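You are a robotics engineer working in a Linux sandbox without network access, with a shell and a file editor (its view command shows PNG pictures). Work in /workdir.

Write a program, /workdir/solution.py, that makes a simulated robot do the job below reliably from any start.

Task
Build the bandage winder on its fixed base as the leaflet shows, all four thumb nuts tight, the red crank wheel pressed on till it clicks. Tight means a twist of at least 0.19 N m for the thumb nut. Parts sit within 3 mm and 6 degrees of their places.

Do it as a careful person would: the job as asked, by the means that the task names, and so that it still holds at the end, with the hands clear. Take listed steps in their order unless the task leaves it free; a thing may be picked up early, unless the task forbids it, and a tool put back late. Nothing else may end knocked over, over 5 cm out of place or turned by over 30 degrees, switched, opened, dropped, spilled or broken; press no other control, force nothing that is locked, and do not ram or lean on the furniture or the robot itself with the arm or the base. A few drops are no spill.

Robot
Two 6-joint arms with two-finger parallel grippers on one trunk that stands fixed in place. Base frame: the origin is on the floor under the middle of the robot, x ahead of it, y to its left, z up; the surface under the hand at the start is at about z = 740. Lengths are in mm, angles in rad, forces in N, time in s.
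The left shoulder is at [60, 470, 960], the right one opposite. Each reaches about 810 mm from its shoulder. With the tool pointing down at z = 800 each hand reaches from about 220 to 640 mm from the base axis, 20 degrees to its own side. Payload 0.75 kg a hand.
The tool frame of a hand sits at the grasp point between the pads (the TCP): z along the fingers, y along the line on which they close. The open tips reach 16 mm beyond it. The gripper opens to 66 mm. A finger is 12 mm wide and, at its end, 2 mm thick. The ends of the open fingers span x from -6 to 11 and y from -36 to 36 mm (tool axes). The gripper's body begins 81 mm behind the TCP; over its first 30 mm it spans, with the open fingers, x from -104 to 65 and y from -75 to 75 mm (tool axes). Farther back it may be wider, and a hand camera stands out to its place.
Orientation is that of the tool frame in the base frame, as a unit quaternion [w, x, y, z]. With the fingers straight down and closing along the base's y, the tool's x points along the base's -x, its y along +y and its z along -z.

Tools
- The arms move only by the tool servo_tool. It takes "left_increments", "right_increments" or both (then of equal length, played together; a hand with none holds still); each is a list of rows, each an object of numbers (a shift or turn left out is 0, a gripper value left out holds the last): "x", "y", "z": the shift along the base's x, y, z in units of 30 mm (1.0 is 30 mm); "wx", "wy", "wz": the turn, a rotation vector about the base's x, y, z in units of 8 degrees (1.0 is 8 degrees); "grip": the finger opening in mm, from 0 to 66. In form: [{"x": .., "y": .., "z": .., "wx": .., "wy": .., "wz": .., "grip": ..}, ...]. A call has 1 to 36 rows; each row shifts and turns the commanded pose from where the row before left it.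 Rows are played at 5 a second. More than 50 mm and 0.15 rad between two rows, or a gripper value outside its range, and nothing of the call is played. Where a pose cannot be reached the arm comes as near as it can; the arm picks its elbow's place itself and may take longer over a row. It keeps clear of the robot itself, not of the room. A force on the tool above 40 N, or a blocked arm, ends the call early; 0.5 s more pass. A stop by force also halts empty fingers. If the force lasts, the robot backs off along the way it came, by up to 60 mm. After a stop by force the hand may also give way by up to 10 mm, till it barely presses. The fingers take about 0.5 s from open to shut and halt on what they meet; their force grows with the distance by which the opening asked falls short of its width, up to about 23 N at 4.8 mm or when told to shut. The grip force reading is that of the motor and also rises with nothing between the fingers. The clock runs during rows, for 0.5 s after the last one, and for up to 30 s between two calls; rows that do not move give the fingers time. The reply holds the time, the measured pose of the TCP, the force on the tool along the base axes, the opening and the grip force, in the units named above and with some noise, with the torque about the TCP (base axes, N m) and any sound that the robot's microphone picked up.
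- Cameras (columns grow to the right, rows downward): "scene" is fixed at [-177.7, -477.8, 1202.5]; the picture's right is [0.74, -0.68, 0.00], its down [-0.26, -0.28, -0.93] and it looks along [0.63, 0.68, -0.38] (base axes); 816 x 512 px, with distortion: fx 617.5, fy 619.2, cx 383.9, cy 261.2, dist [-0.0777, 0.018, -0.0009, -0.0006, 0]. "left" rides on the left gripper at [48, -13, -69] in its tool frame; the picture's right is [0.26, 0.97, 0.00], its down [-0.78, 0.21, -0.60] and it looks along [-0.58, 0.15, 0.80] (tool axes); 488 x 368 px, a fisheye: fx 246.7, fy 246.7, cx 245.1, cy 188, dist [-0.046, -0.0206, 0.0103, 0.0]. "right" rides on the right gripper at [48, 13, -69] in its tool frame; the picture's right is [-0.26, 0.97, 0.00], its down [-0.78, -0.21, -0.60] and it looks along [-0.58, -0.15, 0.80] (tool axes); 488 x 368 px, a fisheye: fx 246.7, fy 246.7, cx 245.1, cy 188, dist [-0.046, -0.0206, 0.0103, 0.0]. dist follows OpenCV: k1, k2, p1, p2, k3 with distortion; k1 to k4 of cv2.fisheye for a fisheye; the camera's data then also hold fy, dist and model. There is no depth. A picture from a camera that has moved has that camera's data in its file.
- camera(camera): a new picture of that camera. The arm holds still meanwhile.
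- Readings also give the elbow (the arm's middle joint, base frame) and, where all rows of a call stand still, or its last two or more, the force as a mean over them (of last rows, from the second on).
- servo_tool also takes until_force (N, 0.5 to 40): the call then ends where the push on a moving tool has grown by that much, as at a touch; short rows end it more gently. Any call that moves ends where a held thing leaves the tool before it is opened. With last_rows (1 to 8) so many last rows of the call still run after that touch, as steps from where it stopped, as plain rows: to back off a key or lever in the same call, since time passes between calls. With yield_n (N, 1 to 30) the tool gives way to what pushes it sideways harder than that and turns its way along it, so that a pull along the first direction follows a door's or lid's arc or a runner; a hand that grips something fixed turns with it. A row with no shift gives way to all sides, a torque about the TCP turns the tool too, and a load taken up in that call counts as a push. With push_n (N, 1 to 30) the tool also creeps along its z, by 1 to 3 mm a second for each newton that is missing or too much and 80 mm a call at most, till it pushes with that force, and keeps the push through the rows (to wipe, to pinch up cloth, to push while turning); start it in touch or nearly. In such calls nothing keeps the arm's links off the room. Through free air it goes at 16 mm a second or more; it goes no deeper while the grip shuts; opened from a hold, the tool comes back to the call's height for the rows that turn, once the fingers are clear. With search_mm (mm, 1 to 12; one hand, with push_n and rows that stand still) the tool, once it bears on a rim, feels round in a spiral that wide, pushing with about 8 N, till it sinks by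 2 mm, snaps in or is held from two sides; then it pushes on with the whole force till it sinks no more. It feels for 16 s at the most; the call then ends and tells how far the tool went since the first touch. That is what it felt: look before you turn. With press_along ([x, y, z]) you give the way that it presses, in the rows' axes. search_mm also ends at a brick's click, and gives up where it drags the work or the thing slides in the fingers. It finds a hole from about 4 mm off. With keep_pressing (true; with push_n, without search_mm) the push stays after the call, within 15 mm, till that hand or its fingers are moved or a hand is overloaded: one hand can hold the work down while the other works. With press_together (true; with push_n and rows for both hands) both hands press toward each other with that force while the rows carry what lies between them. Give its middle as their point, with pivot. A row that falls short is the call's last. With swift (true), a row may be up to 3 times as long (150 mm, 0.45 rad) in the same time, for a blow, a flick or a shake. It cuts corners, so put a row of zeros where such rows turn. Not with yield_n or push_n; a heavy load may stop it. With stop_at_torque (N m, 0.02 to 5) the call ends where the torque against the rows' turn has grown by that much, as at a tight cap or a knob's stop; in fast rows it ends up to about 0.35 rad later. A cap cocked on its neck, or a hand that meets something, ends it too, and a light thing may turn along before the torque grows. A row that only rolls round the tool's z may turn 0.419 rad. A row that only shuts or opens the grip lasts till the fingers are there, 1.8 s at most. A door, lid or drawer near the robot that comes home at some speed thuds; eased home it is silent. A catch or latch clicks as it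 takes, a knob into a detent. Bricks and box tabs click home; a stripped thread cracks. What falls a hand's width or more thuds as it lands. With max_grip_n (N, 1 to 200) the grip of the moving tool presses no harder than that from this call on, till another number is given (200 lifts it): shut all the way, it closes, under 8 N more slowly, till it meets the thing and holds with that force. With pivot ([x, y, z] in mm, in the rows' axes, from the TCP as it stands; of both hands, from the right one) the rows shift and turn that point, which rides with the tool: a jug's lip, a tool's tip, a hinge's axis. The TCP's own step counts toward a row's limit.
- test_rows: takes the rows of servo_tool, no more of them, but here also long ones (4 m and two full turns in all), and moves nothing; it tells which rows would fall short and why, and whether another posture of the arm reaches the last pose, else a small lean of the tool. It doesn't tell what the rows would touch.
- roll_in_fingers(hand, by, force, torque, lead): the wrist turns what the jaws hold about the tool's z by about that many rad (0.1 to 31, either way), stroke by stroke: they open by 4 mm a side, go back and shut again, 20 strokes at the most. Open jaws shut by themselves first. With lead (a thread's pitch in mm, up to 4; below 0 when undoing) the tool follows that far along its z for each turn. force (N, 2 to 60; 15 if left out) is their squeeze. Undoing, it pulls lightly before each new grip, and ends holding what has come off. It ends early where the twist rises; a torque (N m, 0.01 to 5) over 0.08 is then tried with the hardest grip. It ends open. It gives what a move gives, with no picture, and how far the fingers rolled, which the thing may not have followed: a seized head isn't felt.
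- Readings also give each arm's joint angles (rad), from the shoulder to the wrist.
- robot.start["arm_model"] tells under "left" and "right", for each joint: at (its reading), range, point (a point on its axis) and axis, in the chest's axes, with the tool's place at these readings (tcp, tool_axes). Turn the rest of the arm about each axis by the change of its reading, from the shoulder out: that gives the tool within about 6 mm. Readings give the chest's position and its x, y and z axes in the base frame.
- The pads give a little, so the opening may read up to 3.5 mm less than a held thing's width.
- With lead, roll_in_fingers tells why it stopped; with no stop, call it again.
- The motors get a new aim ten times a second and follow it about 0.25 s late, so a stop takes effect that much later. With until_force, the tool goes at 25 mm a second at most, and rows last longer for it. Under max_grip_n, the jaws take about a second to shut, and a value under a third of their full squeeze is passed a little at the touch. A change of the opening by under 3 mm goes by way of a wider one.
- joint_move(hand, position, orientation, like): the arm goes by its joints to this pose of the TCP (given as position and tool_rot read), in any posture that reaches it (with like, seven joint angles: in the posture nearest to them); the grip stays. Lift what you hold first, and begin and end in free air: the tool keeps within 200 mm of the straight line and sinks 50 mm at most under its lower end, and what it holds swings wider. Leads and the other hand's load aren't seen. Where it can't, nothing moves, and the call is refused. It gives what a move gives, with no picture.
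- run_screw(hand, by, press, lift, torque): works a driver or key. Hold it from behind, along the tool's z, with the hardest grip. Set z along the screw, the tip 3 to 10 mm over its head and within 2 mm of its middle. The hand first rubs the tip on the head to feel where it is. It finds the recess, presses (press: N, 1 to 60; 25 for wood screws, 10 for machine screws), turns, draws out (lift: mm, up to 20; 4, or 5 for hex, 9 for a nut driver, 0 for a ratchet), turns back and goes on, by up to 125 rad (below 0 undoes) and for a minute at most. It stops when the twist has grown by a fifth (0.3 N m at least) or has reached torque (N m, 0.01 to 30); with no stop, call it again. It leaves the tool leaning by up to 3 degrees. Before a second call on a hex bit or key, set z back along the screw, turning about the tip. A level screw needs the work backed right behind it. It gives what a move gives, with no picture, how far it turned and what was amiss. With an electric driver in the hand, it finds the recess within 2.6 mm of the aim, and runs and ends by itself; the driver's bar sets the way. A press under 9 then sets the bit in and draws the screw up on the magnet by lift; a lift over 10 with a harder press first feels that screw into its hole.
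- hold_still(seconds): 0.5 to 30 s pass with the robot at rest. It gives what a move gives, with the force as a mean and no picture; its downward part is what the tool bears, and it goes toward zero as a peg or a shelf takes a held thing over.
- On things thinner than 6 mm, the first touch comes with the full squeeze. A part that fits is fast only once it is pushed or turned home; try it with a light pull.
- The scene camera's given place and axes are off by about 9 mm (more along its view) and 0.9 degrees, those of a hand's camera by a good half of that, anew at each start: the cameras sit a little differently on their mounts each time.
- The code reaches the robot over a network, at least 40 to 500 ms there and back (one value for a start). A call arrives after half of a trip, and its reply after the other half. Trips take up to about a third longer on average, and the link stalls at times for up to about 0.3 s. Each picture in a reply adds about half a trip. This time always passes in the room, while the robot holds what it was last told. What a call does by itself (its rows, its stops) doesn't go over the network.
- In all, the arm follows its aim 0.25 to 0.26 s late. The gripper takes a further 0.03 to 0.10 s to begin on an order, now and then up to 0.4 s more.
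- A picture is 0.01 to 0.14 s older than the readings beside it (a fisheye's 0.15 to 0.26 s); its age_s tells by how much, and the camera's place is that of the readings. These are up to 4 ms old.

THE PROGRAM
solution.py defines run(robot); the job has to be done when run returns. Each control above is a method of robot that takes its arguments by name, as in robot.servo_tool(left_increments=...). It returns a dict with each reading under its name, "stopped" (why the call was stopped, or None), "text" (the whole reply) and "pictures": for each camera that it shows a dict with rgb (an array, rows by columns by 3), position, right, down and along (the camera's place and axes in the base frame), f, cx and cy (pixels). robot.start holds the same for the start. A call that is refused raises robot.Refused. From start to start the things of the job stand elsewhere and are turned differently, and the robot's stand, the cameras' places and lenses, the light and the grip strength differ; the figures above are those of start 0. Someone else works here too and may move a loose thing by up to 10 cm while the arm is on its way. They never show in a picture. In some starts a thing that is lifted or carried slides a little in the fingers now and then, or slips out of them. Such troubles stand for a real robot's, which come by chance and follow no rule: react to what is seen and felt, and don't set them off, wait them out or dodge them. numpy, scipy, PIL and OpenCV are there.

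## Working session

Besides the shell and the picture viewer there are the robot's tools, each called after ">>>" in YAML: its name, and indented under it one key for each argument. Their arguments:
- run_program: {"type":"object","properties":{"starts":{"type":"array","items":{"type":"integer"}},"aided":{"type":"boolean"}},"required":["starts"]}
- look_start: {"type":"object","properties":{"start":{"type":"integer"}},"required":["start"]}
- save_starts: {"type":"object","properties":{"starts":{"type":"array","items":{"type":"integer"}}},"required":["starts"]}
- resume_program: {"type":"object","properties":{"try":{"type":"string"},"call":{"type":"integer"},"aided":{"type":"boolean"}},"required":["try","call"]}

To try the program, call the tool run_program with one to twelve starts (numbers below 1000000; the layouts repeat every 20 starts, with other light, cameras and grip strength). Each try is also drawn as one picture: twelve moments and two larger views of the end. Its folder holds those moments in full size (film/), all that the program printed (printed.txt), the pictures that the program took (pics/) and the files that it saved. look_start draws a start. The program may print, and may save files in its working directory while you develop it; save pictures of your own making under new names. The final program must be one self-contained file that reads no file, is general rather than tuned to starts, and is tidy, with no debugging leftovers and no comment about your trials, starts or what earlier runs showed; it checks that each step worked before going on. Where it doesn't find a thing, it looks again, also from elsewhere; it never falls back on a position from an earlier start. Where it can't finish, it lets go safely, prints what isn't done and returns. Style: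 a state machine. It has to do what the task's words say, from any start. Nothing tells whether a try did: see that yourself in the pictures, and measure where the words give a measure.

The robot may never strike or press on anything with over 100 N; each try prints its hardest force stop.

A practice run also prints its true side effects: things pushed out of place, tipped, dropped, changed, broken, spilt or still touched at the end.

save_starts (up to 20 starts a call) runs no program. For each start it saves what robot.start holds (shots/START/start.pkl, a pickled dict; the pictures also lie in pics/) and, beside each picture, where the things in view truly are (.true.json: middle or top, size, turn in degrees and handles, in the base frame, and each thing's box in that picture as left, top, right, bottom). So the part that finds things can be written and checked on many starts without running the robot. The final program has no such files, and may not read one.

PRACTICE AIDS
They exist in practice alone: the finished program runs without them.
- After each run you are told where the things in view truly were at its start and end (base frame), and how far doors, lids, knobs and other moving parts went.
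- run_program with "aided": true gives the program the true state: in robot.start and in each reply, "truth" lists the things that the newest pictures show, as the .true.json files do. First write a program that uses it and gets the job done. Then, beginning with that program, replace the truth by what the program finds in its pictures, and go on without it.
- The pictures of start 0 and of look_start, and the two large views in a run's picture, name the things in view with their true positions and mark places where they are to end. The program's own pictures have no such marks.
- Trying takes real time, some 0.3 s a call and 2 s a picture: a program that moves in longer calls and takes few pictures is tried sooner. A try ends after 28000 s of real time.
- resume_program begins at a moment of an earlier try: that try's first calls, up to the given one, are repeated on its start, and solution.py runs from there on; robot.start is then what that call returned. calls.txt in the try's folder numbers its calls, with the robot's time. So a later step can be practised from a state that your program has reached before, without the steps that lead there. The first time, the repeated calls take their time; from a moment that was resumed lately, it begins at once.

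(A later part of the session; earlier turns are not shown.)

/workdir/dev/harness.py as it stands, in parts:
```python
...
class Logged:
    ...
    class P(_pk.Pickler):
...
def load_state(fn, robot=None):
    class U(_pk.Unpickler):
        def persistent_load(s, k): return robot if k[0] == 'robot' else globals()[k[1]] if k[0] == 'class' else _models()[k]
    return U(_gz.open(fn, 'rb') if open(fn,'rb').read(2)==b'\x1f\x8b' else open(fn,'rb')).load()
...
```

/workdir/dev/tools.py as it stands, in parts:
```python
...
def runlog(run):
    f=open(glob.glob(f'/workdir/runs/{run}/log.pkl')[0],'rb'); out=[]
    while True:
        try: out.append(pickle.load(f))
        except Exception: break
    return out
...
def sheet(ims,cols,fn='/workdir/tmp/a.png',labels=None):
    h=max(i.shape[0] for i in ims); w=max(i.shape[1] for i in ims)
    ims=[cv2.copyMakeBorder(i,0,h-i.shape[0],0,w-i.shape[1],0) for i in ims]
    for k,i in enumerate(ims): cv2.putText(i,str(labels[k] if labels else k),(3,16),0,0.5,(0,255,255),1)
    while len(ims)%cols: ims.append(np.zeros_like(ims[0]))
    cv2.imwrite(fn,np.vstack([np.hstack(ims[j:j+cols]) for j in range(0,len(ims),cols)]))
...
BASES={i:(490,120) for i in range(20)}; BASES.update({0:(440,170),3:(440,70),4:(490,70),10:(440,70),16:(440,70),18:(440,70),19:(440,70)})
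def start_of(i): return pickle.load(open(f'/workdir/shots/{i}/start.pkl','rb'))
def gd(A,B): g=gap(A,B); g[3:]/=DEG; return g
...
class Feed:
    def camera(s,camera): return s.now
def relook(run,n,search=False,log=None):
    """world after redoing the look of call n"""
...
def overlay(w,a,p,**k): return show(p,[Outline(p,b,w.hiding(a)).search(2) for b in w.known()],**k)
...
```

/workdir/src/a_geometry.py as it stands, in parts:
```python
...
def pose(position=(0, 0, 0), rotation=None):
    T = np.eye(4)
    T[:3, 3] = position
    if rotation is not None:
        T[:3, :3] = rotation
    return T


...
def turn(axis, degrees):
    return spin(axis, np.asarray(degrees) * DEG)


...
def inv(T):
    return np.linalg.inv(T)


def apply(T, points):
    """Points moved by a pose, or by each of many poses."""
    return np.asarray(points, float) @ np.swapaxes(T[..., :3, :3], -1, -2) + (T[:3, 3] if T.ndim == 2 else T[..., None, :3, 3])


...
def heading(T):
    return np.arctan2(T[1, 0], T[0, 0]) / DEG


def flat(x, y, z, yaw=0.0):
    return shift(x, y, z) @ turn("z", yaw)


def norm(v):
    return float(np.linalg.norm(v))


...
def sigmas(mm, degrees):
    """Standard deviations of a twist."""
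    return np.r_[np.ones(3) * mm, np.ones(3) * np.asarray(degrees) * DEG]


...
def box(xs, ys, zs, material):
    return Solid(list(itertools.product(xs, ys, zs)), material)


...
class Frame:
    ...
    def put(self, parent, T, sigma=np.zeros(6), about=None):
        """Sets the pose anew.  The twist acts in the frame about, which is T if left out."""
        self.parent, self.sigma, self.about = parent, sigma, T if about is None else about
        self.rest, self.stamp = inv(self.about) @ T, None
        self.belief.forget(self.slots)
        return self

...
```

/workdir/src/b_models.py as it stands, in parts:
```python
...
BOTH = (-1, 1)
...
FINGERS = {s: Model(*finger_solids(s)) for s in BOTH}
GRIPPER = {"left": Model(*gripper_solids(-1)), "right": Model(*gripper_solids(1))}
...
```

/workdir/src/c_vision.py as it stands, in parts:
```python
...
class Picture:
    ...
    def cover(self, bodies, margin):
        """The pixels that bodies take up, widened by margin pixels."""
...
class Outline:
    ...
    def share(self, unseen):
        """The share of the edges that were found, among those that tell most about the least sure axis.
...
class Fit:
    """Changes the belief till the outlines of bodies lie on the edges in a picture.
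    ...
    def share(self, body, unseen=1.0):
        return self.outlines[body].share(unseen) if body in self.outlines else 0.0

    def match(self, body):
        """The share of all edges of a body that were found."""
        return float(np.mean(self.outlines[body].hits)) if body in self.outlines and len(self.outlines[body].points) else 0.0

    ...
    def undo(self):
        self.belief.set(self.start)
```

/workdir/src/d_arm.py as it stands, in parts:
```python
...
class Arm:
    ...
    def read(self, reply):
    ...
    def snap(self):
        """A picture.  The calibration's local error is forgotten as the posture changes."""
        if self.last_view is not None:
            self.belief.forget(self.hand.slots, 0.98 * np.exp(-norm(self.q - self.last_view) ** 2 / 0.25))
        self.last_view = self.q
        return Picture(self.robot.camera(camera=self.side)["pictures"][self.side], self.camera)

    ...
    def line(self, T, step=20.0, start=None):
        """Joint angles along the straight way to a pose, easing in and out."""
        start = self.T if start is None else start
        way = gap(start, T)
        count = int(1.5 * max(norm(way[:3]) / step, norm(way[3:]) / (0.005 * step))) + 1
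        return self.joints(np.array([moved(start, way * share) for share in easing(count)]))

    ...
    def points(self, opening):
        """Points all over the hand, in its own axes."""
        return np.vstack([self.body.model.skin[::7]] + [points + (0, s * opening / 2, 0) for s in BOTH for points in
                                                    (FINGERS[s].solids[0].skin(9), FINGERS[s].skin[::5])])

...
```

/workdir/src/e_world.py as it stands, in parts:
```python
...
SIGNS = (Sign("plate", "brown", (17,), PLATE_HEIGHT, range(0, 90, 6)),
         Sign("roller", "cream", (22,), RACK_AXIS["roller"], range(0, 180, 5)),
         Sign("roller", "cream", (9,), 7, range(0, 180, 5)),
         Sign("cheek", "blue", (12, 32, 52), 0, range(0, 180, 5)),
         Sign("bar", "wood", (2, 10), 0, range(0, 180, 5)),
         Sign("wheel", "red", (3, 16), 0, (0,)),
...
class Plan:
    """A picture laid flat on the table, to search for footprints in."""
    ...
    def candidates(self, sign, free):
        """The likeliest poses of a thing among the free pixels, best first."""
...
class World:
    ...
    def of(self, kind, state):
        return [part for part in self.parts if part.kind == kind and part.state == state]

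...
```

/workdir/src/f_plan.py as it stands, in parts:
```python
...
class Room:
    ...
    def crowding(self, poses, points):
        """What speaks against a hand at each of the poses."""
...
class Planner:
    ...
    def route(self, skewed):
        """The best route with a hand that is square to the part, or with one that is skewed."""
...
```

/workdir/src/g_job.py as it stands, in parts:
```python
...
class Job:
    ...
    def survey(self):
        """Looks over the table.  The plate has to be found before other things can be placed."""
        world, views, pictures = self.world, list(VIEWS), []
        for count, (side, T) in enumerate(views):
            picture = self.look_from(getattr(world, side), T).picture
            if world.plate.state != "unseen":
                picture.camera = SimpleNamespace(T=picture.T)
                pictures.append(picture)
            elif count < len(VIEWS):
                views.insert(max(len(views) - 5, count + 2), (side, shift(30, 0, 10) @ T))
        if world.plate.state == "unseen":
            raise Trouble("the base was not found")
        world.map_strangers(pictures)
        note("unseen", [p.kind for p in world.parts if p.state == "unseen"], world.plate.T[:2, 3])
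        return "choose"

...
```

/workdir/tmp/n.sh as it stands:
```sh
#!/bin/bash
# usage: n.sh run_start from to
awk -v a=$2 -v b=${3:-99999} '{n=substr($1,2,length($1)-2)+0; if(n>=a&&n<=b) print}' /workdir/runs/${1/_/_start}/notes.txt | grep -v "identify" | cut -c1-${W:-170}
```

```bash
cd /workdir; export OMP_NUM_THREADS=1; cat tmp/l.py; python tmp/l.py 017_10 84 99; python tmp/l.py 017_13 128 133; python tmp/u5.py v 017_17 | grep -v "nut\|bearing" | cut -c1-150
```

```text
exec(open('/workdir/dev/tools.py').read())
run=sys.argv[1].replace('_','_start'); log=runlog(run); base=log[0][1].get('base',0)
for n in range(int(sys.argv[2]),int(sys.argv[3])+1):
    name,k,o=log[n-base]
    side='left' if 'left_increments' in k or k.get('camera')=='left' or k.get('hand')=='left' else 'right'
    rows=k.get(side+'_increments',[]); tot=np.sum([[r.get(a,0) for a in('x','y','z','wx','wy','wz')] for r in rows],axis=0)*[30,30,30,8,8,8] if rows else ''
    print(n,name,side,len(rows),tot,{a:b for a,b in k.items() if 'increments' not in a} if name!='camera' else '',*( [o['time'],o[side+'_position'],'F',o[side+'_wrist_force'],'T',o[side+'_ft_torque'],o[side+'_gripper_width'],(o['stopped'] or '')[:200],o.get('sound','')] if name!='camera' else []))
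84 servo_tool right 7 [ 18.56  -3.66 -37.59   0.29  -0.95  -0.64] {} 266.3 [502.4, -175.3, 778.4] F [-5.2, -4.9, 2.2] T [-0.1, 0.05, -0.09] 30.1  
85 camera right 0  
86 servo_tool right 6 [  3.91  -1.   -16.3   -0.08   0.02   0.06] {} 269.2 [506.9, -176.4, 763.7] F [-5.6, -5.8, 2.3] T [0.04, -0.02, 0.03] 30.1  
87 servo_tool right 6 [ 1.02 -0.41 -7.95 -0.08  0.1   0.06] {} 271.1 [508.3, -176.6, 759.0] F [-8.5, -5.5, 9.0] T [-0.21, 0.21, -0.17] 30.8  
88 servo_tool right 2 [0. 0. 0. 0. 0. 0.] {} 272.1 [509.1, -177.3, 758.9] F [-1.4, -1.4, -0.9] T [0.12, -0.08, 0.09] 15.9 stopped in row 1 (right hand): the force on the tool passed its limit at 40 N (the readings are from after the stop); the commanded pose is now the measured one 
89 servo_tool right 2 [0. 0. 0. 0. 0. 0.] {} 273.5 [508.6, -178.0, 759.1] F [0.7, 1.6, -0.9] T [-0.03, 0.0, 0.01] 23.6  
90 servo_tool right 9 [-11.64   3.58  46.22   0.15  -0.06  -0.17] {} 276.0 [497.1, -175.4, 791.7] F [5.0, 4.6, -4.0] T [0.14, -0.13, 0.06] 23.6  
91 camera right 0  
92 servo_tool right 36 [-10.74   2.37  75.92 -60.95  37.99 154.  ] {} 286.2 [487.7, -169.9, 886.0] F [-5.9, -5.0, -0.2] T [0.0, -0.01, 0.01] 29.4  
93 servo_tool right 12 [ -2.01  -2.81 -69.29  -3.81   2.34   9.74] {} 289.3 [487.1, -172.7, 820.9] F [1.2, 1.0, 2.5] T [-0.1, 0.1, -0.06] 29.4  
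94 camera right 0  
95 servo_tool right 7 [ 12.41   2.56 -41.7    0.62  -0.31   0.43] {} 293.4 [496.8, -171.9, 778.2] F [-4.4, -4.4, 2.1] T [-0.07, 0.11, -0.06] 29.4  
96 camera right 0  
97 servo_tool right 6 [  1.65  -1.81 -19.17   0.13   0.24  -0.15] {} 296.3 [498.2, -172.6, 757.2] F [-4.9, -4.9, 3.1] T [-0.12, 0.09, -0.05] 29.4  
98 servo_tool right 5 [ -2.97  -4.86 -10.22  -0.63   0.69   0.5 ] {} 298.1 [499.7, -173.1, 755.7] F [-4.0, 1.5, 13.2] T [-0.07, 0.16, -0.2] 29.2  
99 servo_tool right 2 [0. 0. 0. 0. 0. 0.] {} 299.4 [500.3, -172.7, 755.9] F [-1.6, 0.9, 12.1] T [-0.1, 0.14, -0.14] 15.1  
128 servo_tool left 31 [ 115.7  -443.71 -166.41  -10.09  -15.86  -61.03] {} 385.6 [370.5, -14.6, 824.5] F [1.1, -2.2, 1.8] T [0.16, 0.05, -0.04] 30.4  
129 camera left 0  
130 servo_tool left 7 [  9.62  -9.65 -40.39  -0.99  -0.58  -0.2 ] {} 389.3 [375.1, -21.2, 779.5] F [-4.5, 5.6, 2.0] T [0.22, 0.1, 0.01] 30.4  
131 camera left 0  
132 servo_tool left 6 [ -1.49  -4.26 -17.04   0.13  -0.11  -0.21] {} 391.8 [378.2, -24.5, 774.6] F [-13.1, 19.1, 16.3] T [0.22, -1.17, 1.12] 30.4  
133 servo_tool left 10 [ -1.84  -1.2  -15.63   0.54   0.1   -1.49] {} 393.5 [379.7, -25.5, 775.6] F [-0.2, 2.1, 3.0] T [0.01, -0.31, 0.33] 30.4 stopped in row 6 (left hand): the force on the tool passed its limit at 41 N (the readings are from after the stop); the commanded pose is now the measured one 
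--- view 0
identify plate [0.78, 0.74, 0.35, 0.36] [491. 100.] 0.99 0.89
identify roller [0.93] [446. 330.] 0.96 0.83
identify roller [0.12] [476. 352.] 0.67 0.47
identify rack [0.22, 0.11, 0.07] [467. 326.] 0.47 0.27
identify roller [0.0] [488. 370.] 0.71 0.44
identify rack [0.22, 0.11, 0.07] [467. 326.] 0.47 0.27
identify cheek [0.3, 0.4] [524. -76.] 0.96 0.51
--- view 1
identify roller [0.69] [512. 342.] 1.0 0.86
identify roller [0.64] [468. 344.] 1.0 0.88
identify rack [0.49, 0.33, 0.27] [490. 344.] 0.79 0.67
identify spindle [0.57, 0.67, 0.06, 0.02, 0.17, 0.16, 0.06, 0.06] [551. 336.] 0.96 0.8
identify rack [0.47, 0.39, 0.27] [491. 341.] 0.72 0.71
identify cheek [0.53, 0.3] [410. -93.] 0.96 0.66
identify cheek [0.89, 0.3] [443. -43.] 0.73 0.93
identify cheek [0.08] [408. -65.] 0.64 0.42
identify bar [0.08] [507. 200.] 1.0 0.69
identify bar [0.12] [393. 106.] 1.0 0.3
identify wheel [0.71, 0.69] [574. 488.] 1.0 0.66
--- view 2
identify roller [0.93] [484. 356.] 1.0 0.8
identify rack [0.56, 0.28, 0.16, 0.05] [463. 358.] 0.67 0.79
identify spindle [0.48, 0.42, 0.0, 0.0] [523. 355.] 1.0 0.69
identify rack [0.53, 0.3, 0.23, 0.09] [462. 358.] 0.63 0.83
identify bar [0.0] [524. 207.] 0.82 0.64
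identify wheel [0.72, 0.5] [542. 508.] 1.0 0.65
--- view 3
identify rack [0.72, 0.41, 0.21, 0.17] [462. 357.] 0.76 0.63
identify rack [0.7, 0.47, 0.23, 0.26] [463. 357.] 0.76 0.65
identify bar [0.15] [394. 133.] 0.99 0.84
identify bar [0.17] [372. 156.] 0.98 0.29
--- view 4
identify rack [0.02, 0.01, 0.0, 0.02] [544. 355.] 0.72 0.03
identify rack [0.02, 0.01, 0.0, 0.02] [544. 355.] 0.72 0.03
identify bar [0.46] [470. 320.] 0.78 0.88
identify bar [0.33] [377. 116.] 1.0 0.47
--- view 5
anchor 0.6
identify rack [0.0] [425. 364.] 0.67 0.04
identify rack [0.0] [425. 364.] 0.67 0.04
identify cheek [0.84, 0.71] [479. -61.] 0.71 0.97
--- view 6
identify rack [0.14, 0.07, 0.06] [506. 361.] 0.32 0.51
identify rack [0.14, 0.07, 0.06] [506. 361.] 0.32 0.51
identify cheek [0.84, 0.54] [503. -98.] 1.0 0.93
identify bar [0.94] [ 506. -190.] 1.0 0.74
identify bar [0.83] [ 540. -312.] 1.0 0.84
--- view 7
identify bar [0.97] [ 516. -178.] 0.96 0.85
--- view 8
```

```bash
cd /workdir; export OMP_NUM_THREADS=1; head -c 5000 runs/017_start17/notes.txt | grep -v "nut\|bearing\|rack" | cut -c1-120; python tmp/u5.py v 017_17 | tail -1
```

```text
[0] START 17
[0] STATE survey left cheek 0 3
[3] identify plate [0.78, 0.74, 0.35, 0.36] [491. 100.] 0.99 0.89
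[3] identify roller [0.93] [446. 330.] 0.96 0.83
[3] identify roller [0.12] [476. 352.] 0.67 0.47
[3] identify roller [0.0] [488. 370.] 0.71 0.44
[3] identify cheek [0.3, 0.4] [524. -76.] 0.96 0.51
[5] identify roller [0.69] [512. 342.] 1.0 0.86
[5] identify roller [0.64] [468. 344.] 1.0 0.88
[5] identify spindle [0.57, 0.67, 0.06, 0.02, 0.17, 0.16, 0.06, 0.06] [551. 336.] 0.96 0.8
[5] identify cheek [0.53, 0.3] [410. -93.] 0.96 0.66
[5] identify cheek [0.89, 0.3] [443. -43.] 0.73 0.93
[5] identify cheek [0.08] [408. -65.] 0.64 0.42
[5] identify bar [0.08] [507. 200.] 1.0 0.69
[5] identify bar [0.12] [393. 106.] 1.0 0.3
[5] identify wheel [0.71, 0.69] [574. 488.] 1.0 0.66
[7] identify roller [0.93] [484. 356.] 1.0 0.8
[7] identify spindle [0.48, 0.42, 0.0, 0.0] [523. 355.] 1.0 0.69
[7] identify bar [0.0] [524. 207.] 0.82 0.64
[7] identify wheel [0.72, 0.5] [542. 508.] 1.0 0.65
[9] identify bar [0.15] [394. 133.] 0.99 0.84
[9] identify bar [0.17] [372. 156.] 0.98 0.29
[11] identify bar [0.46] [470. 320.] 0.78 0.88
[11] identify bar [0.33] [377. 116.] 1.0 0.47
[14] anchor 0.6
[14] identify cheek [0.84, 0.71] [479. -61.] 0.71 0.97
[16] identify cheek [0.84, 0.54] [503. -98.] 1.0 0.93
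[16] identify bar [0.94] [ 506. -190.] 1.0 0.74
[16] identify bar [0.83] [ 540. -312.] 1.0 0.84
[18] identify bar [0.97] [ 516. -178.] 0.96 0.85
[22] STATE choose left cheek 94 50
[22] route left cheek 2.19 left True False [451.1  -41.36 790.01] [ 0.57 -0.04 -0.82]
[23] STATE pick left cheek 60 51
[26] identify cheek [0.26, 0.16] [470. -41.] 1.0 0.82
[26] identify cheek [0.15, 0.23] [495. -42.] 0.98 0.89
[26] identify bar [0.13] [ 544. -280.] 1.0 0.79
[26]   seen unseen [24.1   0.82  0.    0.    0.   -1.  ]
[26] TROUBLE the cheek is not where it was
[26] STATE recover left cheek 112 55
[29] identify cheek [0.38, 0.66] [505. -42.] 1.0 0.98
[29] identify bar [0.48] [ 552. -284.] 1.0 0.79
[29] identify bar [0.09] [620.  90.] 0.6 0.92
[29] STATE choose left cheek 121 58
[29] route left cheek 2.85 right False False [491.73 -98.13 794.51] [ 0.17  0.01 -0.98]
[31] STATE pick left cheek 101 59
[33] identify cheek [0.05, 0.04] [502. -98.] 0.93 0.6
[33] identify cheek [0.02, 0.08] [ 521. -385.] 1.0 0.79
[33] identify cheek [0.16, 0.36] [512. -41.] 0.72 0.86
[33] identify cheek [0.17, 0.11] [ 556. -401.] 1.0 0.59
[33] identify bar [0.49] [ 537. -296.] 1.0 0.78
[33]   seen unseen [-0.19 -0.16  0.    0.    0.    0.04]
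[33] TROUBLE the cheek is not where it was
017_start17 37 s 5/0.00 14/0.00 14/0.00 14/0.00 13/0.00 13/0.62 16/0.06 16/0.00 16/0.00 [506.  98.] ['NO rack', 'cheek[-16.2  14.1   0.2]', 'cheek[ 2.4 11.3  0.4]', 'roller[-15.9  13.6  -0.8]', 'roller[-0.5 31.8  0.1]', 'bearing[-16.4  16.7  -0.6]', 'spindle[-37.9  28.7  -1.2]', 'bar[10.6 22.9 -0. ]', 'bar[ 1.6 12.2  0.7]', 'nut[ 0.5 13.1  0. ]', 'nut[ 0.9 12.7  0. ]', 'nut[-1.  12.7  0. ]', 'wheel[-40.5  28.    0. ]']
```

View /workdir/tmp/a.png

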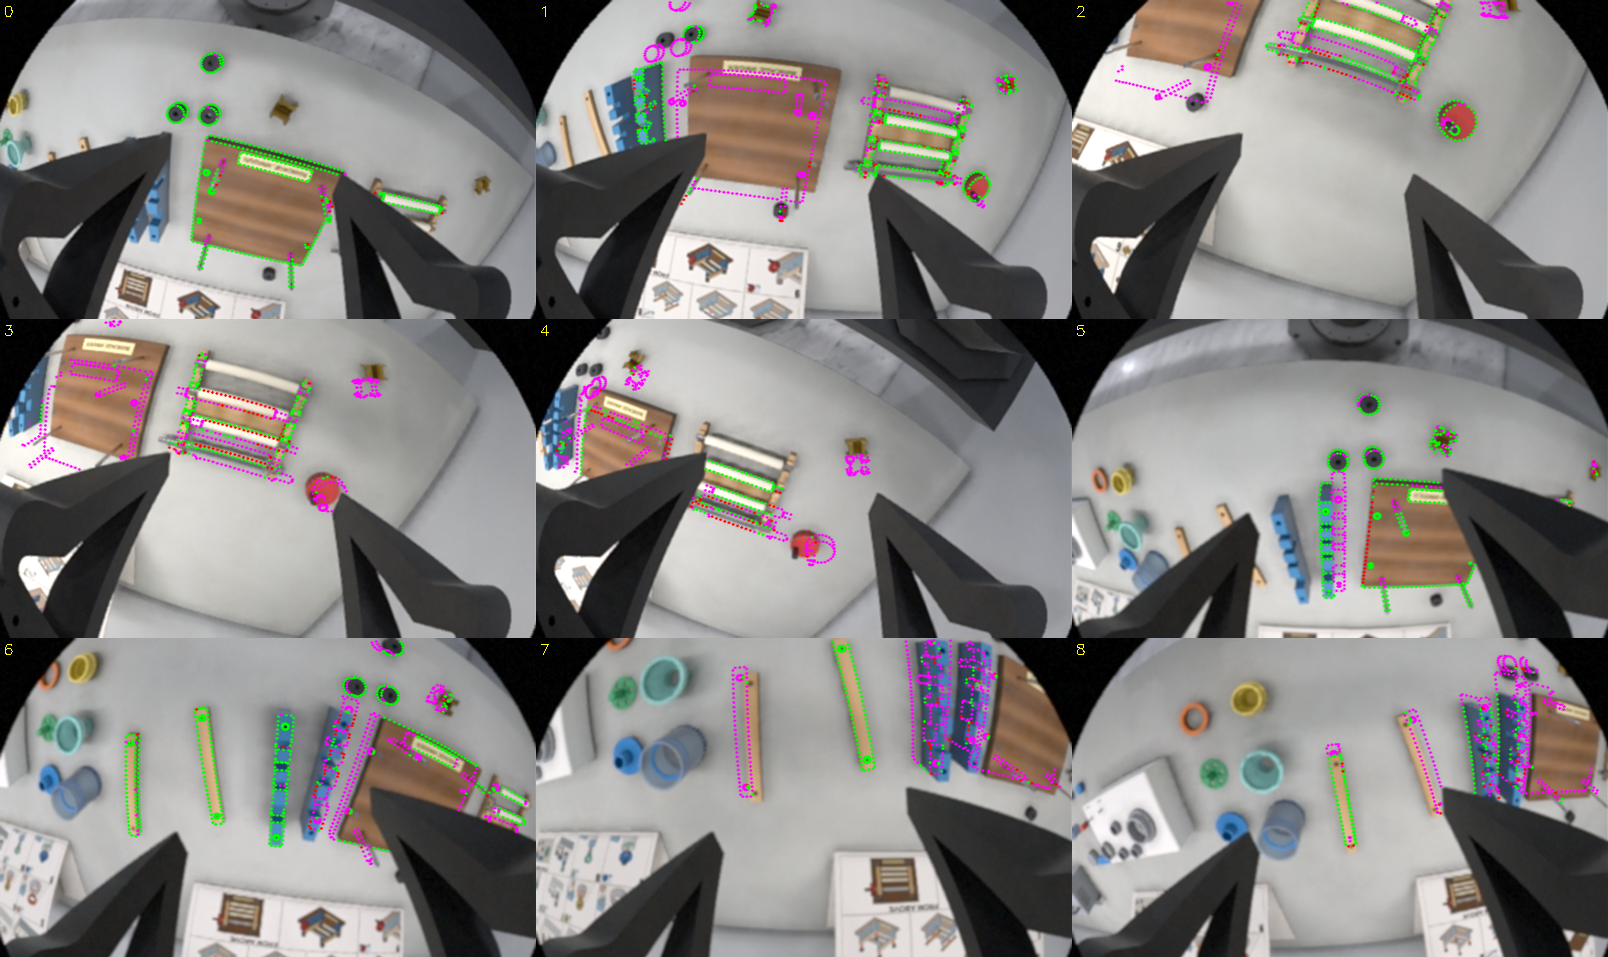

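```bash
cd /workdir; export OMP_NUM_THREADS=1; cat > tmp/j3.py <<'E'
exec(open('/workdir/dev/tools.py').read())
for run in sys.argv[1:]:
    run=run.replace('_','_start'); log=runlog(run); i=int(run.split('start')[1])%20
    r=Feed(); r.start=log[0][2]; w=World(r); P=flat(*BASES[i],758)
    for a in w.arms:
        d=r.start['pictures'][a.side]; print(a.side,'mount',gd(inv(a.reading)@pose(d['position'],np.array([d["right"],d["down"],d["along"]]).T),a.camera.local))
    for n,(name,k,o) in enumerate(log[1:20],1):
        if name=='servo_tool':
            for a in w.arms: a.read(o)
        else:
            r.now=o; a=w.left if k['camera']=='left' else w.right; p=a.snap(); free=p.valid&~p.cover(a.fingers,2); out=None
            for T in Plan(p).candidates(SIGNS[0],free)[:1]:
                T=T@turn('z',90*round(-heading(T)/90)); w.trial.model=w.plate.model; w.trial.put(p.camera,inv(p.T)@T,sigmas(10,4)); f=Fit(p,[w.trial],a.fingers,20)
                H=P@inv(w.trial.local)@inv(a.camera.local); print(n,a.side,round(f.share(w.trial),2),round(f.match(w.trial),2),'hand true-read',gd(a.reading,H),a.q,o['pictures'][a.side].get('age_s')); f.undo()
E
python tmp/j3.py 017_17 017_1; python tmp/l.py 017_17 1 7
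```

```text
left mount [ 3.16  6.33 -3.87 -0.01 -0.08 -0.27]
right mount [ 0.08 -1.37 10.07 -0.04  0.33 -0.04]
3 left 0.78 0.87 hand true-read [-4.21 -6.49  0.22 -1.8   0.02 10.16] [1.01 0.32 1.3  0.   1.52 0.83] 0.189
5 left 0.72 0.76 hand true-read [-0.88 -4.94  1.97 -2.26 -0.68  9.91] [ 0.71  0.37  1.17 -0.03  1.63  0.44] 0.197
7 left 0.83 0.83 hand true-read [ 1.77 -6.07  1.63 -1.25 -2.07  9.91] [ 0.27  0.51  1.03 -0.04  1.63  0.25] 0.197
9 left 0.8 0.81 hand true-read [-2.71 -0.98 -1.51 -2.64 -2.35 10.29] [ 0.28  0.06  1.57 -0.03  1.54  0.25] 0.199
11 left 0.03 0.1 hand true-read [84.2   7.53 -8.86 -2.16  0.96  0.23] [ 0.37 -0.38  1.99 -0.02  1.55  0.42] 0.214
14 right 0.6 0.76 hand true-read [-1.83 -6.7   4.87  1.28  3.21 -3.2 ] [-1.08  0.57  0.9   0.01  1.67 -0.73] 0.168
16 right 0.85 0.86 hand true-read [-1.9  -2.05  3.77  1.42  2.44 -3.09] [-0.79  0.64  0.77  0.07  1.73 -0.26] 0.18
18 right 0.03 0.07 hand true-read [ 23.3  104.8   -4.92   1.4   -0.32   4.37] [-0.5   0.67  0.77  0.07  1.68 -0.16] 0.173
left mount [-1.52  6.42  2.15 -0.13 -0.19  0.01]
right mount [-1.63 -1.55  7.06 -0.1   0.15  0.09]
3 left 0.85 0.89 hand true-read [-1.17 -4.05  0.23 -0.4  -2.06  0.48] [1.01 0.32 1.31 0.01 1.52 0.83] 0.211
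5 left 0.82 0.83 hand true-read [-0.19 -3.58  0.69  0.18 -2.17  0.65] [0.7  0.36 1.18 0.03 1.62 0.44] 0.207
7 left 0.71 0.79 hand true-read [ 0.94 -0.55  2.74  0.95 -1.79  0.69] [0.26 0.52 1.02 0.02 1.62 0.24] 0.205
9 left 0.77 0.81 hand true-read [-1.24  1.59 -0.56  0.48 -2.28  0.58] [0.28 0.05 1.57 0.02 1.55 0.26] 0.199
14 right 0.68 0.81 hand true-read [-0.43  2.16 -1.08 -0.28 -2.49  3.36] [-1.08  0.56  0.91  0.01  1.67 -0.74] 0.224
16 right 0.04 0.18 hand true-read [82.89  1.97  3.67 -1.46 -1.7   2.83] [-0.76  0.57  0.87 -0.04  1.71 -0.47] 0.242
1 servo_tool right 23 [ -99.87 -368.95   -2.05   -0.31   -0.72   -0.04] {} 6.3 [249.4, -428.9, 996.0] F [4.3, 2.1, 2.5] T [-0.01, 0.19, -0.01] 66.0  
2 servo_tool left 11 [ -52.33 -137.49  -30.95   -0.35   -0.08   -9.88] {} 9.4 [300.8, 88.6, 1009.2] F [-3.5, 5.1, -1.4] T [0.11, 0.07, -0.04] 65.9  
3 camera left 0  
4 servo_tool left 11 [110.21  89.26  20.41   2.51  -0.06  -5.94] {} 19.9 [409.8, 174.6, 1029.3] F [-4.4, 3.3, -2.6] T [-0.15, -0.08, 0.02] 65.9  
5 camera left 0  
6 servo_tool left 14 [128.68 168.53 -26.25   0.03  -0.26  14.94] {} 35.8 [536.9, 343.5, 1002.7] F [-8.1, 2.2, -2.8] T [0.03, 0.14, 0.01] 65.9  
7 camera left 0  
```

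```bash
cd /workdir; export OMP_NUM_THREADS=1; cat > tmp/j4.py <<'E'
exec(open('/workdir/dev/tools.py').read())
run='017_start13'; log=runlog(run); w,a,f=relook(run,131,False,log)
for n in (130,132,133):
    a.read(log[n][2]); print(n,a.T[:3,3],apply(inv(a.T)@w.plate.T,[(-70,-70,77.5),(-70,-70,60),(-70,70,77.5)]).ravel(), a.width)
job=load_state(glob.glob(f'runs/{run}/state_0127*')[0]); g=job.route.goal; print(apply(inv(g)@w.plate.T,[(-70,-70,77.5)]), job.planner.room.crowding(g[None],a.points(30)))
w,a,f=relook(run,131,False,log)
sheet([overlay(w,a,f.picture,sc=1.5)],1)
E
python tmp/j4.py; ls runs/017_start13/film
```

```text
130 [379.1   -5.95 784.38] [  10.46   65.69  -58.32   16.48   65.7   -41.89  124.75  134.86 -100.2 ] 30.4
132 [382.19  -9.1  779.34] [   9.83   65.36  -64.25   16.02   65.48  -47.88  121.23  138.61 -106.95] 30.4
133 [383.6  -10.11 780.3 ] [  10.04   65.01  -63.87   16.26   65.26  -47.52  119.63  140.89 -106.7 ] 30.4
[[  5.11  66.59 -82.1 ]] [0.75]
00_0s.png
01_30s.png
02_51s.png
03_71s.png
04_99s.png
05_124s.png
06_153s.png
07_194s.png
08_237s.png
09_288s.png
10_347s.png
11_394s.png
```

```bash
cd /workdir; python - <<'E'
import cv2,numpy as np
a=cv2.imread('runs/017_start13/film/11_394s.png'); b=cv2.imread('runs/017_start11/film/11_356s.png'); c=cv2.imread('start0/pics/000_scene.png'); print(a.shape,b.shape,c.shape)
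cv2.imwrite('tmp/a.png',np.vstack([np.hstack([a,b]),np.hstack([cv2.resize(c,a.shape[1::-1]),cv2.imread('runs/017_start10/film/11_821s.png')])]))
E
```

```text
(400, 640, 3) (400, 640, 3) (512, 816, 3)
```

View /workdir/tmp/a.png

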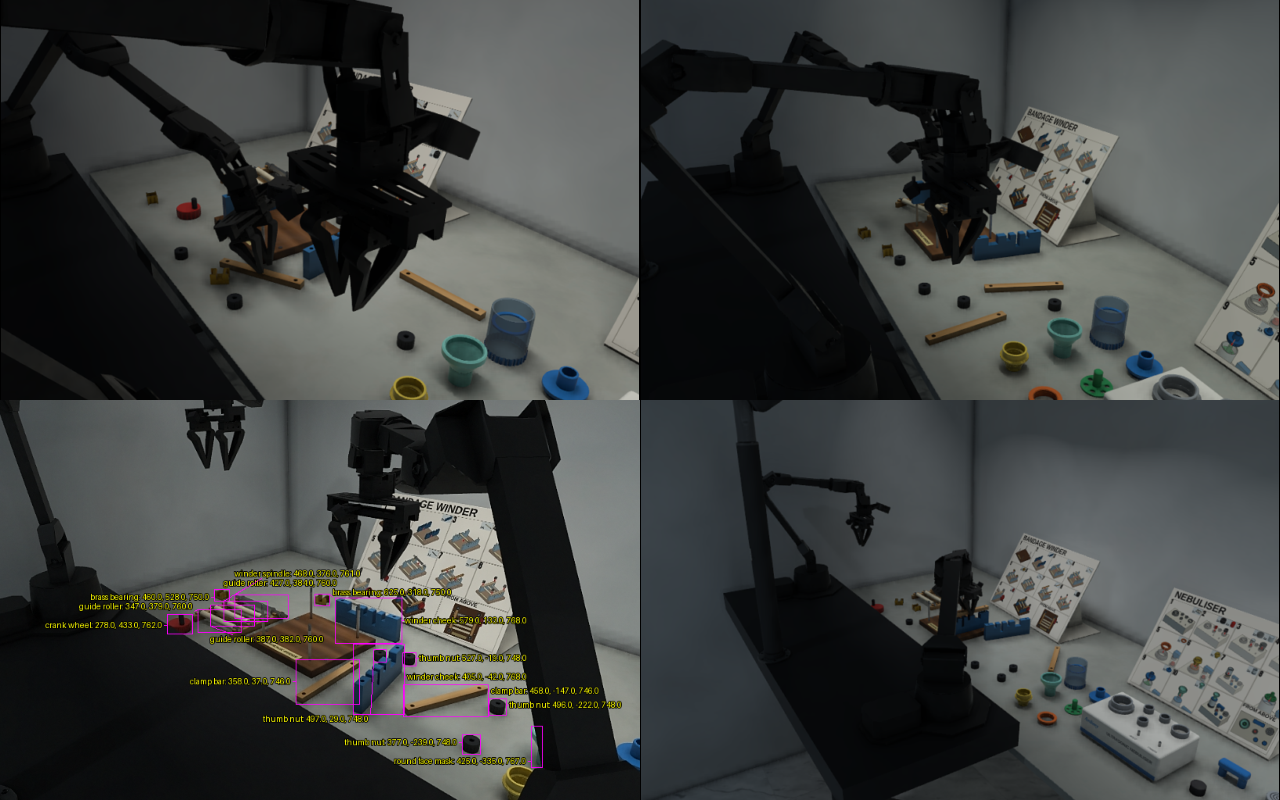

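```bash
cd /workdir; export OMP_NUM_THREADS=1; cat > tmp/j5.py <<'E'
exec(open('/workdir/dev/tools.py').read())
ims=[]
def draw(im,d,H,width,sc,extra):
    C=pose(d['position'],np.array([d['right'],d['down'],d['along']]).T); K=np.array([[d['f'],0,d['cx']],[0,d['fy'],d['cy']],[0,0,1]])
    pr=lambda P: cv2.projectPoints(apply(inv(C)@H,P),np.zeros(3),np.zeros(3),K,np.array(d['dist'],float))[0][:,0]*sc
    c=pr([(0,0,-60)])[0]; s=np.ptp(pr([(0,0,-160),(0,0,40)]),axis=0).max()*.75; Z=380/s
    im=cv2.warpAffine(im,np.array([[Z,0,380-Z*c[0]],[0,Z,380-Z*c[1]]]),(760,760),flags=cv2.INTER_CUBIC); im=(np.clip(im/110,0,1)**.55*255).astype(np.uint8)
    for so,off,col in [(x,0,(0,255,0)) for x in GRIPPER['right'].solids[:1]]+[(x,k*width/2,(0,255,255)) for k in BOTH for x in FINGERS[k].solids]+[(x,0,(0,0,255)) for x in extra]:
        q=(pr(so.points+(0,off,0))-c)*Z+380
        for a,b in so.edges: cv2.line(im,tuple(map(int,q[a])),tuple(map(int,q[b])),col,1,cv2.LINE_AA)
    return im
def rd(o):
    w,x,y,z=o['right_tool_rot']; return pose(o['right_position'],Rotation.from_quat([x,y,z,w]).as_matrix())
ex=[box((-22,20),(-75,75),(-95,-64),'finger')]
log=runlog('017_start13'); o=log[-1][2]; ims.append(draw(cv2.imread('runs/017_start13/film/11_394s.png'),log[0][2]['pictures']['scene'],rd(o),o['right_gripper_width'],640/816,ex))
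st=start_of(0); ims.append(draw(st['pictures']['scene']['rgb'][:,:,::-1].copy(),st['pictures']['scene'],rd(st),66,1,ex))
sheet(ims,2)
E
python tmp/j5.py
```

```text
(no output)
```

View /workdir/tmp/a.png

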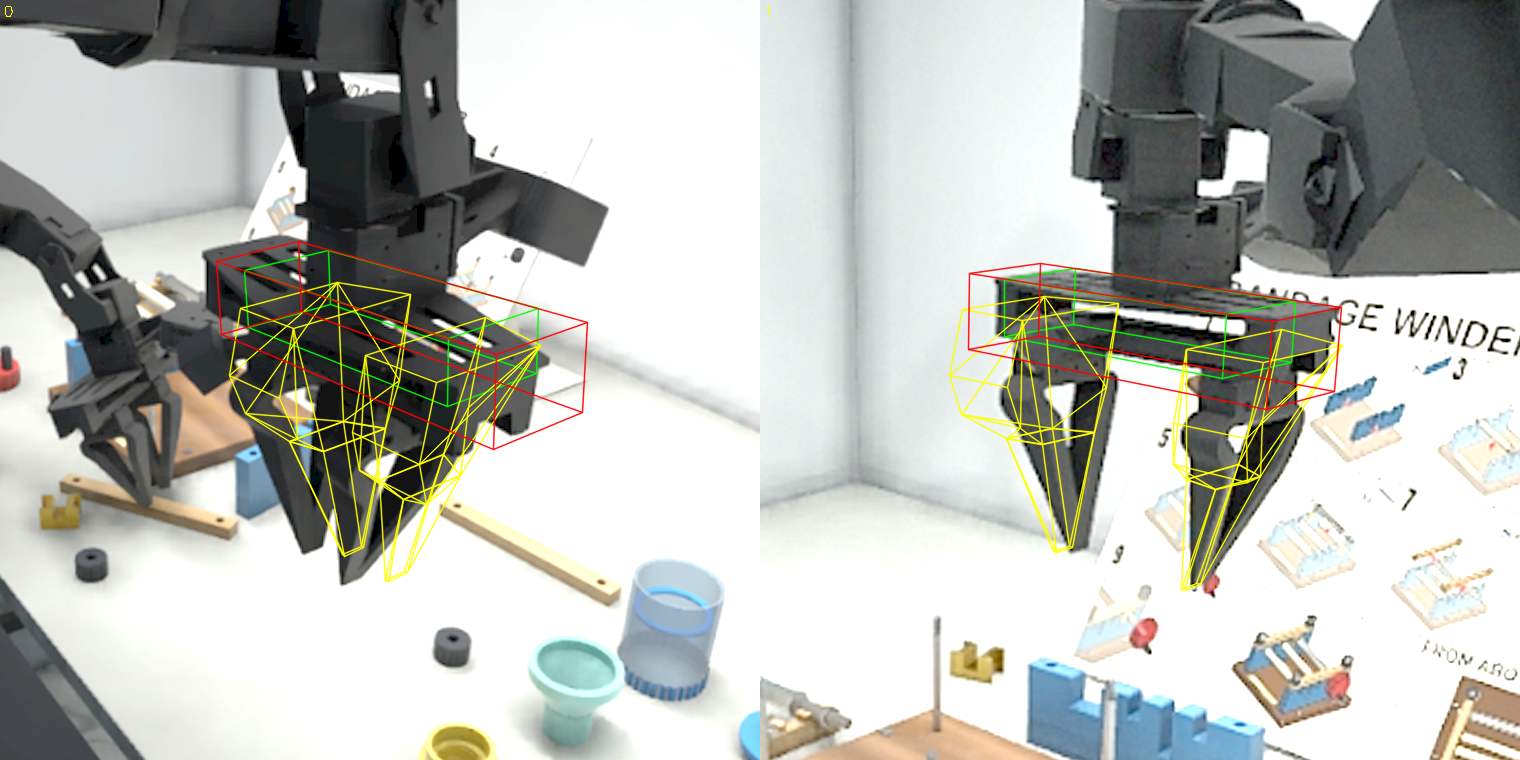

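```bash
cd /workdir; export OMP_NUM_THREADS=1; for r in runs/017_start* runs/016_start*; do awk -v r=${r#runs/} '/route/{rt=$0; sub(/.*route /,"",rt)} /  at /{at=$0; sub(/.*at /,"",at); w=1} / load /{ if(w){l=$0; sub(/.*\] \[/,"[",l); split(rt,a," "); t=rt; sub(/.*\] \[/,"[",t); printf "%s %s %-8s %s at %s load %s\n", r,a[1],a[2],t,at,l; w=0}}' $r/notes.txt; done | grep "clamp\|cheek" | sed 's/  */ /g' | cut -c1-150 | awk 'NR<=46'
```

```text
017_start0 right cheek [ 0. 0. -1.] at [-0.43 -0.73 -0.81 -0.12 -0.05 0.29] load [ 0.23 -0.43 -0.32 0.68 0.24 -0.14]
017_start0 right cheek [-0. -0. -1.] at [-0.36 -1.45 1.74 -0.58 0.12 -0.23] load [ 0.09 0.75 -0.32 -0.96 0.11 0.22]
017_start0 right clamp [ 0.17 0.01 -0.98] at [-0.52 0.28 0.48 -0.01 0.19 0.03] load [ 0.04 0.02 -0.06 -0.05 0.14 0. ]
017_start1 left cheek [ 0. 0. -1.] at [-0.47 0.57 0.52 0.14 -0.17 -0.07] load [-0.1 0.03 -0.25 0.05 -0.05 -0.03]
017_start1 left cheek [-0. -0. -1.] at [ 0.92 -1.31 0.62 -0.42 -0.26 0.2 ] load [-0.08 0.27 -0.15 -0.46 0.07 -0.08]
017_start1 left clamp [ 0. 0. -1.] at [ 0.5 -1.17 1.61 -0.23 -0.06 -0.03] load [ 0.04 0.01 -0.11 0.13 0.08 0.12]
017_start1 left clamp [-0. 0. -1.] at [ 0.75 0.73 -0.19 -0.1 -0.32 0.05] load [ 0.06 0.1 -0.1 -0.06 -0.02 0.02]
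017_start10 right cheek [-0.19 0.29 -0.94] at [-0.21 -0.68 0.69 -0.11 -0.06 -0.07] load [ 0.02 -0.12 -0.11 0.12 -0.15 0.15]
017_start10 right clamp [ 0.32 -0.13 -0.94] at [-0.73 -1.52 -4.66 -0.26 0.29 0.07] load [-0.15 0.85 0.17 -0.32 -0.17 -0.03]
017_start11 left cheek [ 0. 0. -1.] at [-1.95 -3.09 -3.4 -0.43 0.06 0.02] load [-0.16 -0.95 -0.49 1.24 0.16 -0.16]
017_start11 left cheek [-0. -0. -1.] at [-0.51 0.06 -0.74 0.08 0.07 0.05] load [ 0.29 -0.22 -0.18 0.33 0.06 0.14]
017_start13 left cheek [-0. 0. -1.] at [ 0.95 -0. 0.26 -0.07 -0.2 0.42] load [ 0.03 -0.53 -0.39 0.7 0.03 -0.23]
017_start13 left cheek [ 0.09 -0.15 -0.98] at [-0.53 -0.87 0.84 -0.22 0.21 0.08] load [ 4.25 -0.59 0.29 -0.54 4.8 -1.48]
017_start13 left clamp [ 0.34 -0.01 -0.94] at [ 0.23 -0.64 -0.98 0.06 0.02 -0.29] load [ 0.01 -0.18 -0.08 0.08 0.19 -0.1 ]
017_start2 right cheek [ 0.02 -0.17 -0.98] at [-0.1 1.41 -1.18 0.23 0.18 -0.32] load [ 0.93 0.15 -0.09 -0.27 -0.03 0.27]
017_start2 right clamp [ 0. 0. -1.] at [ 1.64 1.11 1.49 0.3 -0.42 -0.11] load [-0.09 0.01 0.14 0.08 0.5 0.36]
017_start2 right clamp [-0. -0.34 -0.94] at [ 0.09 -0.23 -0.54 -0.08 -0.18 -0.03] load [ 0.86 0. 1.57 0.01 0.35 -0.35]
017_start3 left cheek [ 0.01 -0.56 -0.83] at [-1.88 -0.13 0.53 -0.15 -0.05 -0.19] load [ 4.43 -1.46 4.86 0.69 1.24 -0.71]
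017_start3 left cheek [-0. -0. -1.] at [ 0.18 0.23 -0.29 0.02 -0.03 0.03] load [-0.09 -0.98 0.14 0.31 -0.01 -0.19]
017_start3 left clamp [-0. 0. -1.] at [ 0.41 -0.85 0.38 0.22 -0.16 -0.31] load [ 0.21 -0.05 -0.15 0.18 0.36 -0.02]
017_start3 left clamp [-0. -0.17 -0.98] at [-1.31 0.57 -5.09 0.06 0.24 0.55] load [ 1.82 -0.7 0.76 0.41 -0.13 -0.35]
017_start4 right cheek [ 0.55 -0.16 -0.82] at [-0.52 0.03 -0.4 0.03 -0. 0. ] load [ 0.91 0.22 0.31 -0.25 0.34 -0.09]
017_start4 right cheek [ 0.5 -0.28 -0.82] at [ 0.19 0.09 0.36 -0.05 0.18 0.06] load [ 0.2 0.14 0.27 -0.12 0.18 -0.1 ]
017_start4 right clamp [-0.17 0.55 -0.82] at [ 0.41 -1.28 -0.41 -0.02 0.12 0.11] load [-0.61 0.06 1.55 0.19 0.28 -0.49]
017_start5 left cheek [ 0.57 0.05 -0.82] at [ 0.89 -0.37 -0. 0.02 -0.01 -0.19] load [ 0.72 0.1 0.06 -0.22 0.05 0.09]
017_start5 left cheek [ 0.09 -0.15 -0.98] at [ 0.39 -0.66 1.43 0. 0.04 0. ] load [ 0.2 -0.19 -0.31 0.22 0. -0.1 ]
017_start5 left clamp [-0. 0. -1.] at [ 0.22 0.04 -0.4 0.02 0.12 -0.3 ] load [-0.16 -0.12 -0.14 0.07 -0.09 0.28]
017_start5 left clamp [ 0.09 -0.15 -0.98] at [-0.63 0.4 -0.15 -0.02 0.01 -0.05] load [-0.19 -0.01 -0.3 -0.13 -0.44 -0.03]
017_start9 left cheek [ 0.17 0.05 -0.98] at [-0.88 -1.68 -1.63 -0.31 0.25 -0.06] load [ 2.64 -0.14 4.09 0.18 2.85 0.13]
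017_start9 left cheek [ 0. 0. -1.] at [-1.73 1.02 -1.58 -0.15 0.2 0.2 ] load [ 0.52 0.57 -0.19 -0.69 -0.08 0.01]
017_start9 left clamp [ 0.12 -0.46 -0.88] at [ 0.36 0.41 1.25 0.16 -0.15 -0.22] load [ 1.15 -0.04 -0.13 0.24 0.12 -0.04]
016_start0 left cheek [ 0.03 -0.47 -0.88] at [ 0.62 -0.08 0.7 -0.16 -0.02 0.35] load [ 0.08 -0.37 -0.19 0.58 0.09 -0.16]
016_start0 left clamp [ 0.17 0.01 -0.98] at [ 1.58 0.43 -0.23 -0.04 -0.34 -0.06] load [ 0.59 -0.06 -0.49 -0.02 -0.08 0.24]
016_start0 left clamp [ 0. 0. -1.] at [-1.98 0.03 -1.89 0.14 -0.08 -0.16] load [ 1.59 -0.05 -1.3 0. -0.43 0.14]
016_start0 left clamp [ 0. -0. -1.] at [-0.35 1.22 0.1 0.04 -0.26 -0.16] load [ 1.25 -0.03 -0.18 0.01 -0.71 0.15]
016_start1 left cheek [ 0. 0. -1.] at [-0.12 -0.55 0.13 -0.05 0.1 0.12] load [ 0.21 -0.14 -0.08 0.3 -0.06 -0.03]
016_start1 left cheek [ 0. -0. -1.] at [-0.71 1.45 -1.26 0.43 0.17 0.09] load [-0.03 -0.43 -0.38 0.58 -0.01 -0.06]
016_start1 right cheek [ 0.61 -0.21 -0.77] at [ 1.03 0.64 0.11 -0.05 0.04 -0.04] load [-0.6 0.18 -0.08 -0.39 -0. -0.08]
016_start1 right cheek [-0.17 -0.3 -0.94] at [-0.01 0.06 -0.06 -0.19 -0.11 -0.15] load [-0.03 -0.41 -0.16 0.47 -0.15 0.31]
016_start11 right cheek [ 0. 0. -1.] at [-0.32 -0.32 -0.28 -0.24 0.16 0.05] load [ 0.17 -0.29 -0.39 0.43 -0.02 0.09]
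016_start11 right cheek [ 0.15 -0.09 -0.98] at [-0.07 0.73 -1.88 0.01 -0.09 -0.03] load [ 0.08 -0.1 -0.19 0.09 -0.07 0.15]
016_start11 right cheek [ 0. 0.17 -0.98] at [ 0.23 -0.42 -0.96 -0.25 -0.02 -0.04] load [ 0.04 0.06 -0.06 -0.12 -0.1 -0.08]
016_start11 right clamp [ 0. 0. -1.] at [-1.1 0.12 1.47 0.23 0.26 0.13] load [ 0.1 -0.09 0.09 -0.02 -0. -0.06]
016_start11 right clamp [ 0.3 -0.17 -0.94] at [-0.09 0.8 0.34 -0.16 -0.01 -0.1 ] load [ 0.33 -0.03 1.55 0.55 0.57 -0.28]
016_start12 right cheek [ 0.66 -0.01 -0.75] at [-0.19 -0.47 -1.09 -0.3 0.03 -0.02] load [ 0.6 0.19 0.32 -0.23 0.23 -0.14]
016_start12 right clamp [ 0.64 -0.39 -0.66] at [ 0.06 -0.51 -0.19 0.14 -0.05 0.09] load [-0.57 -0.04 -0.51 0.01 0.06 -0.02]
```

```bash
cd /workdir; export OMP_NUM_THREADS=1; cat > tmp/j4.py <<'E'
exec(open('/workdir/dev/tools.py').read())
ims=[]
for run,c,ns in (('017_start10',85,(84,86,87,88)),('017_start10',96,(95,97,98,99))):
    log=runlog(run); w,a,f=relook(run,c,False,log); ims.append(overlay(w,a,f.picture,sc=1.6))
    bar=min(w.of('bar','loose'),key=lambda p:norm(p.T[:3,3]-a.T[:3,3]))
    for n in ns:
        a.read(log[n][2]); print(n,a.T[:3,3],a.T[:3,2],[apply(inv(bar.T)@g.T,[(9.3,0,16),(-.6,0,16)]).ravel() for g in a.fingers], a.width,a.force)
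sheet(ims,2)
E
python tmp/j4.py; W=150 tmp/n.sh 017_3 215 245 | grep -B6 -A6 "5.09"
```

```text
84 [ 503.17 -159.53  783.4 ] [ 0.42 -0.17 -0.89] [array([ 7.62, 15.42, 24.89, -1.2 , 15.44, 29.39]), array([  7.58, -14.68,  24.96,  -1.24, -14.66,  29.45])] 30.1 [-5.2 -4.9  2.2]
86 [ 507.58 -160.57  768.64] [ 0.42 -0.17 -0.89] [array([ 3.11, 14.71, 10.12, -5.7 , 14.73, 14.62]), array([  3.08, -15.39,  10.2 ,  -5.73, -15.37,  14.71])] 30.1 [-5.6 -5.8  2.3]
87 [ 508.94 -160.75  763.89] [ 0.42 -0.17 -0.89] [array([ 1.79, 14.73,  5.38, -7.02, 14.76,  9.91]), array([  1.69, -16.07,   5.43,  -7.12, -16.04,   9.96])] 30.8 [-8.5 -5.5  9. ]
88 [ 509.71 -161.44  763.76] [ 0.43 -0.17 -0.89] [array([ 0.66,  7.67,  5.28, -8.12,  7.65,  9.85]), array([ 0.7 , -8.23,  5.27, -8.09, -8.25,  9.84])] 15.9 [-1.4 -1.4 -0.9]
95 [ 501.97 -156.16  784.79] [ 0.32 -0.13 -0.94] [array([ -4.26, -16.44,  33.02,   5.02, -16.41,  29.57]), array([-4.37, 12.96, 33.03,  4.91, 12.99, 29.59])] 29.4 [-4.4 -4.4  2.1]
97 [ 503.35 -156.85  763.7 ] [ 0.32 -0.13 -0.94] [array([ -5.84, -16.21,  11.85,   3.47, -16.25,   8.46]), array([-5.71, 13.19, 11.86,  3.59, 13.15,  8.47])] 29.4 [-4.9 -4.9  3.1]
98 [ 504.83 -157.33  762.25] [ 0.32 -0.12 -0.94] [array([ -7.38, -16.33,  10.53,   1.92, -16.37,   7.12]), array([-7.34, 12.86, 10.35,  1.95, 12.83,  6.94])] 29.2 [-4.   1.5 13.2]
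99 [ 505.41 -156.92  762.48] [ 0.32 -0.12 -0.94] [array([ -7.7 , -10.02,  10.74,   1.59,  -9.98,   7.32]), array([-7.81,  5.08, 10.64,  1.48,  5.12,  7.21])] 15.1 [-1.6  0.9 12.1]
[216]   down [ 1.28 -0.58 -0.47 -0.06  0.06  0.21]
[219] STATE choose left clamp bar 872 286
[219] route left clamp bar 1.09 left True False [287.04  25.55 758.59] [-0.   -0.17 -0.98]
[220] STATE pick left clamp bar 825 290
[222]   seen loose [ 0.13  0.11  0.    0.    0.   -0.25]
[224]   near 0.97 [-2.18 -0.1  -1.63  0.1  -0.17 -0.02]
[226]   at [-1.31  0.57 -5.09  0.06  0.24  0.55]
[227]   width 15.0 23.9
[228] STATE carry left clamp bar 903 292
[228]   seating 0.42
[231] load [0.71 0.77] [ 1.82 -0.7   0.76  0.41 -0.13 -0.35]
[231]   look 0.83 0.9 15.0 [ 0.7   2.92 45.43  0.7   3.32 45.46]
[231] STATE insert left clamp bar 917 294
```

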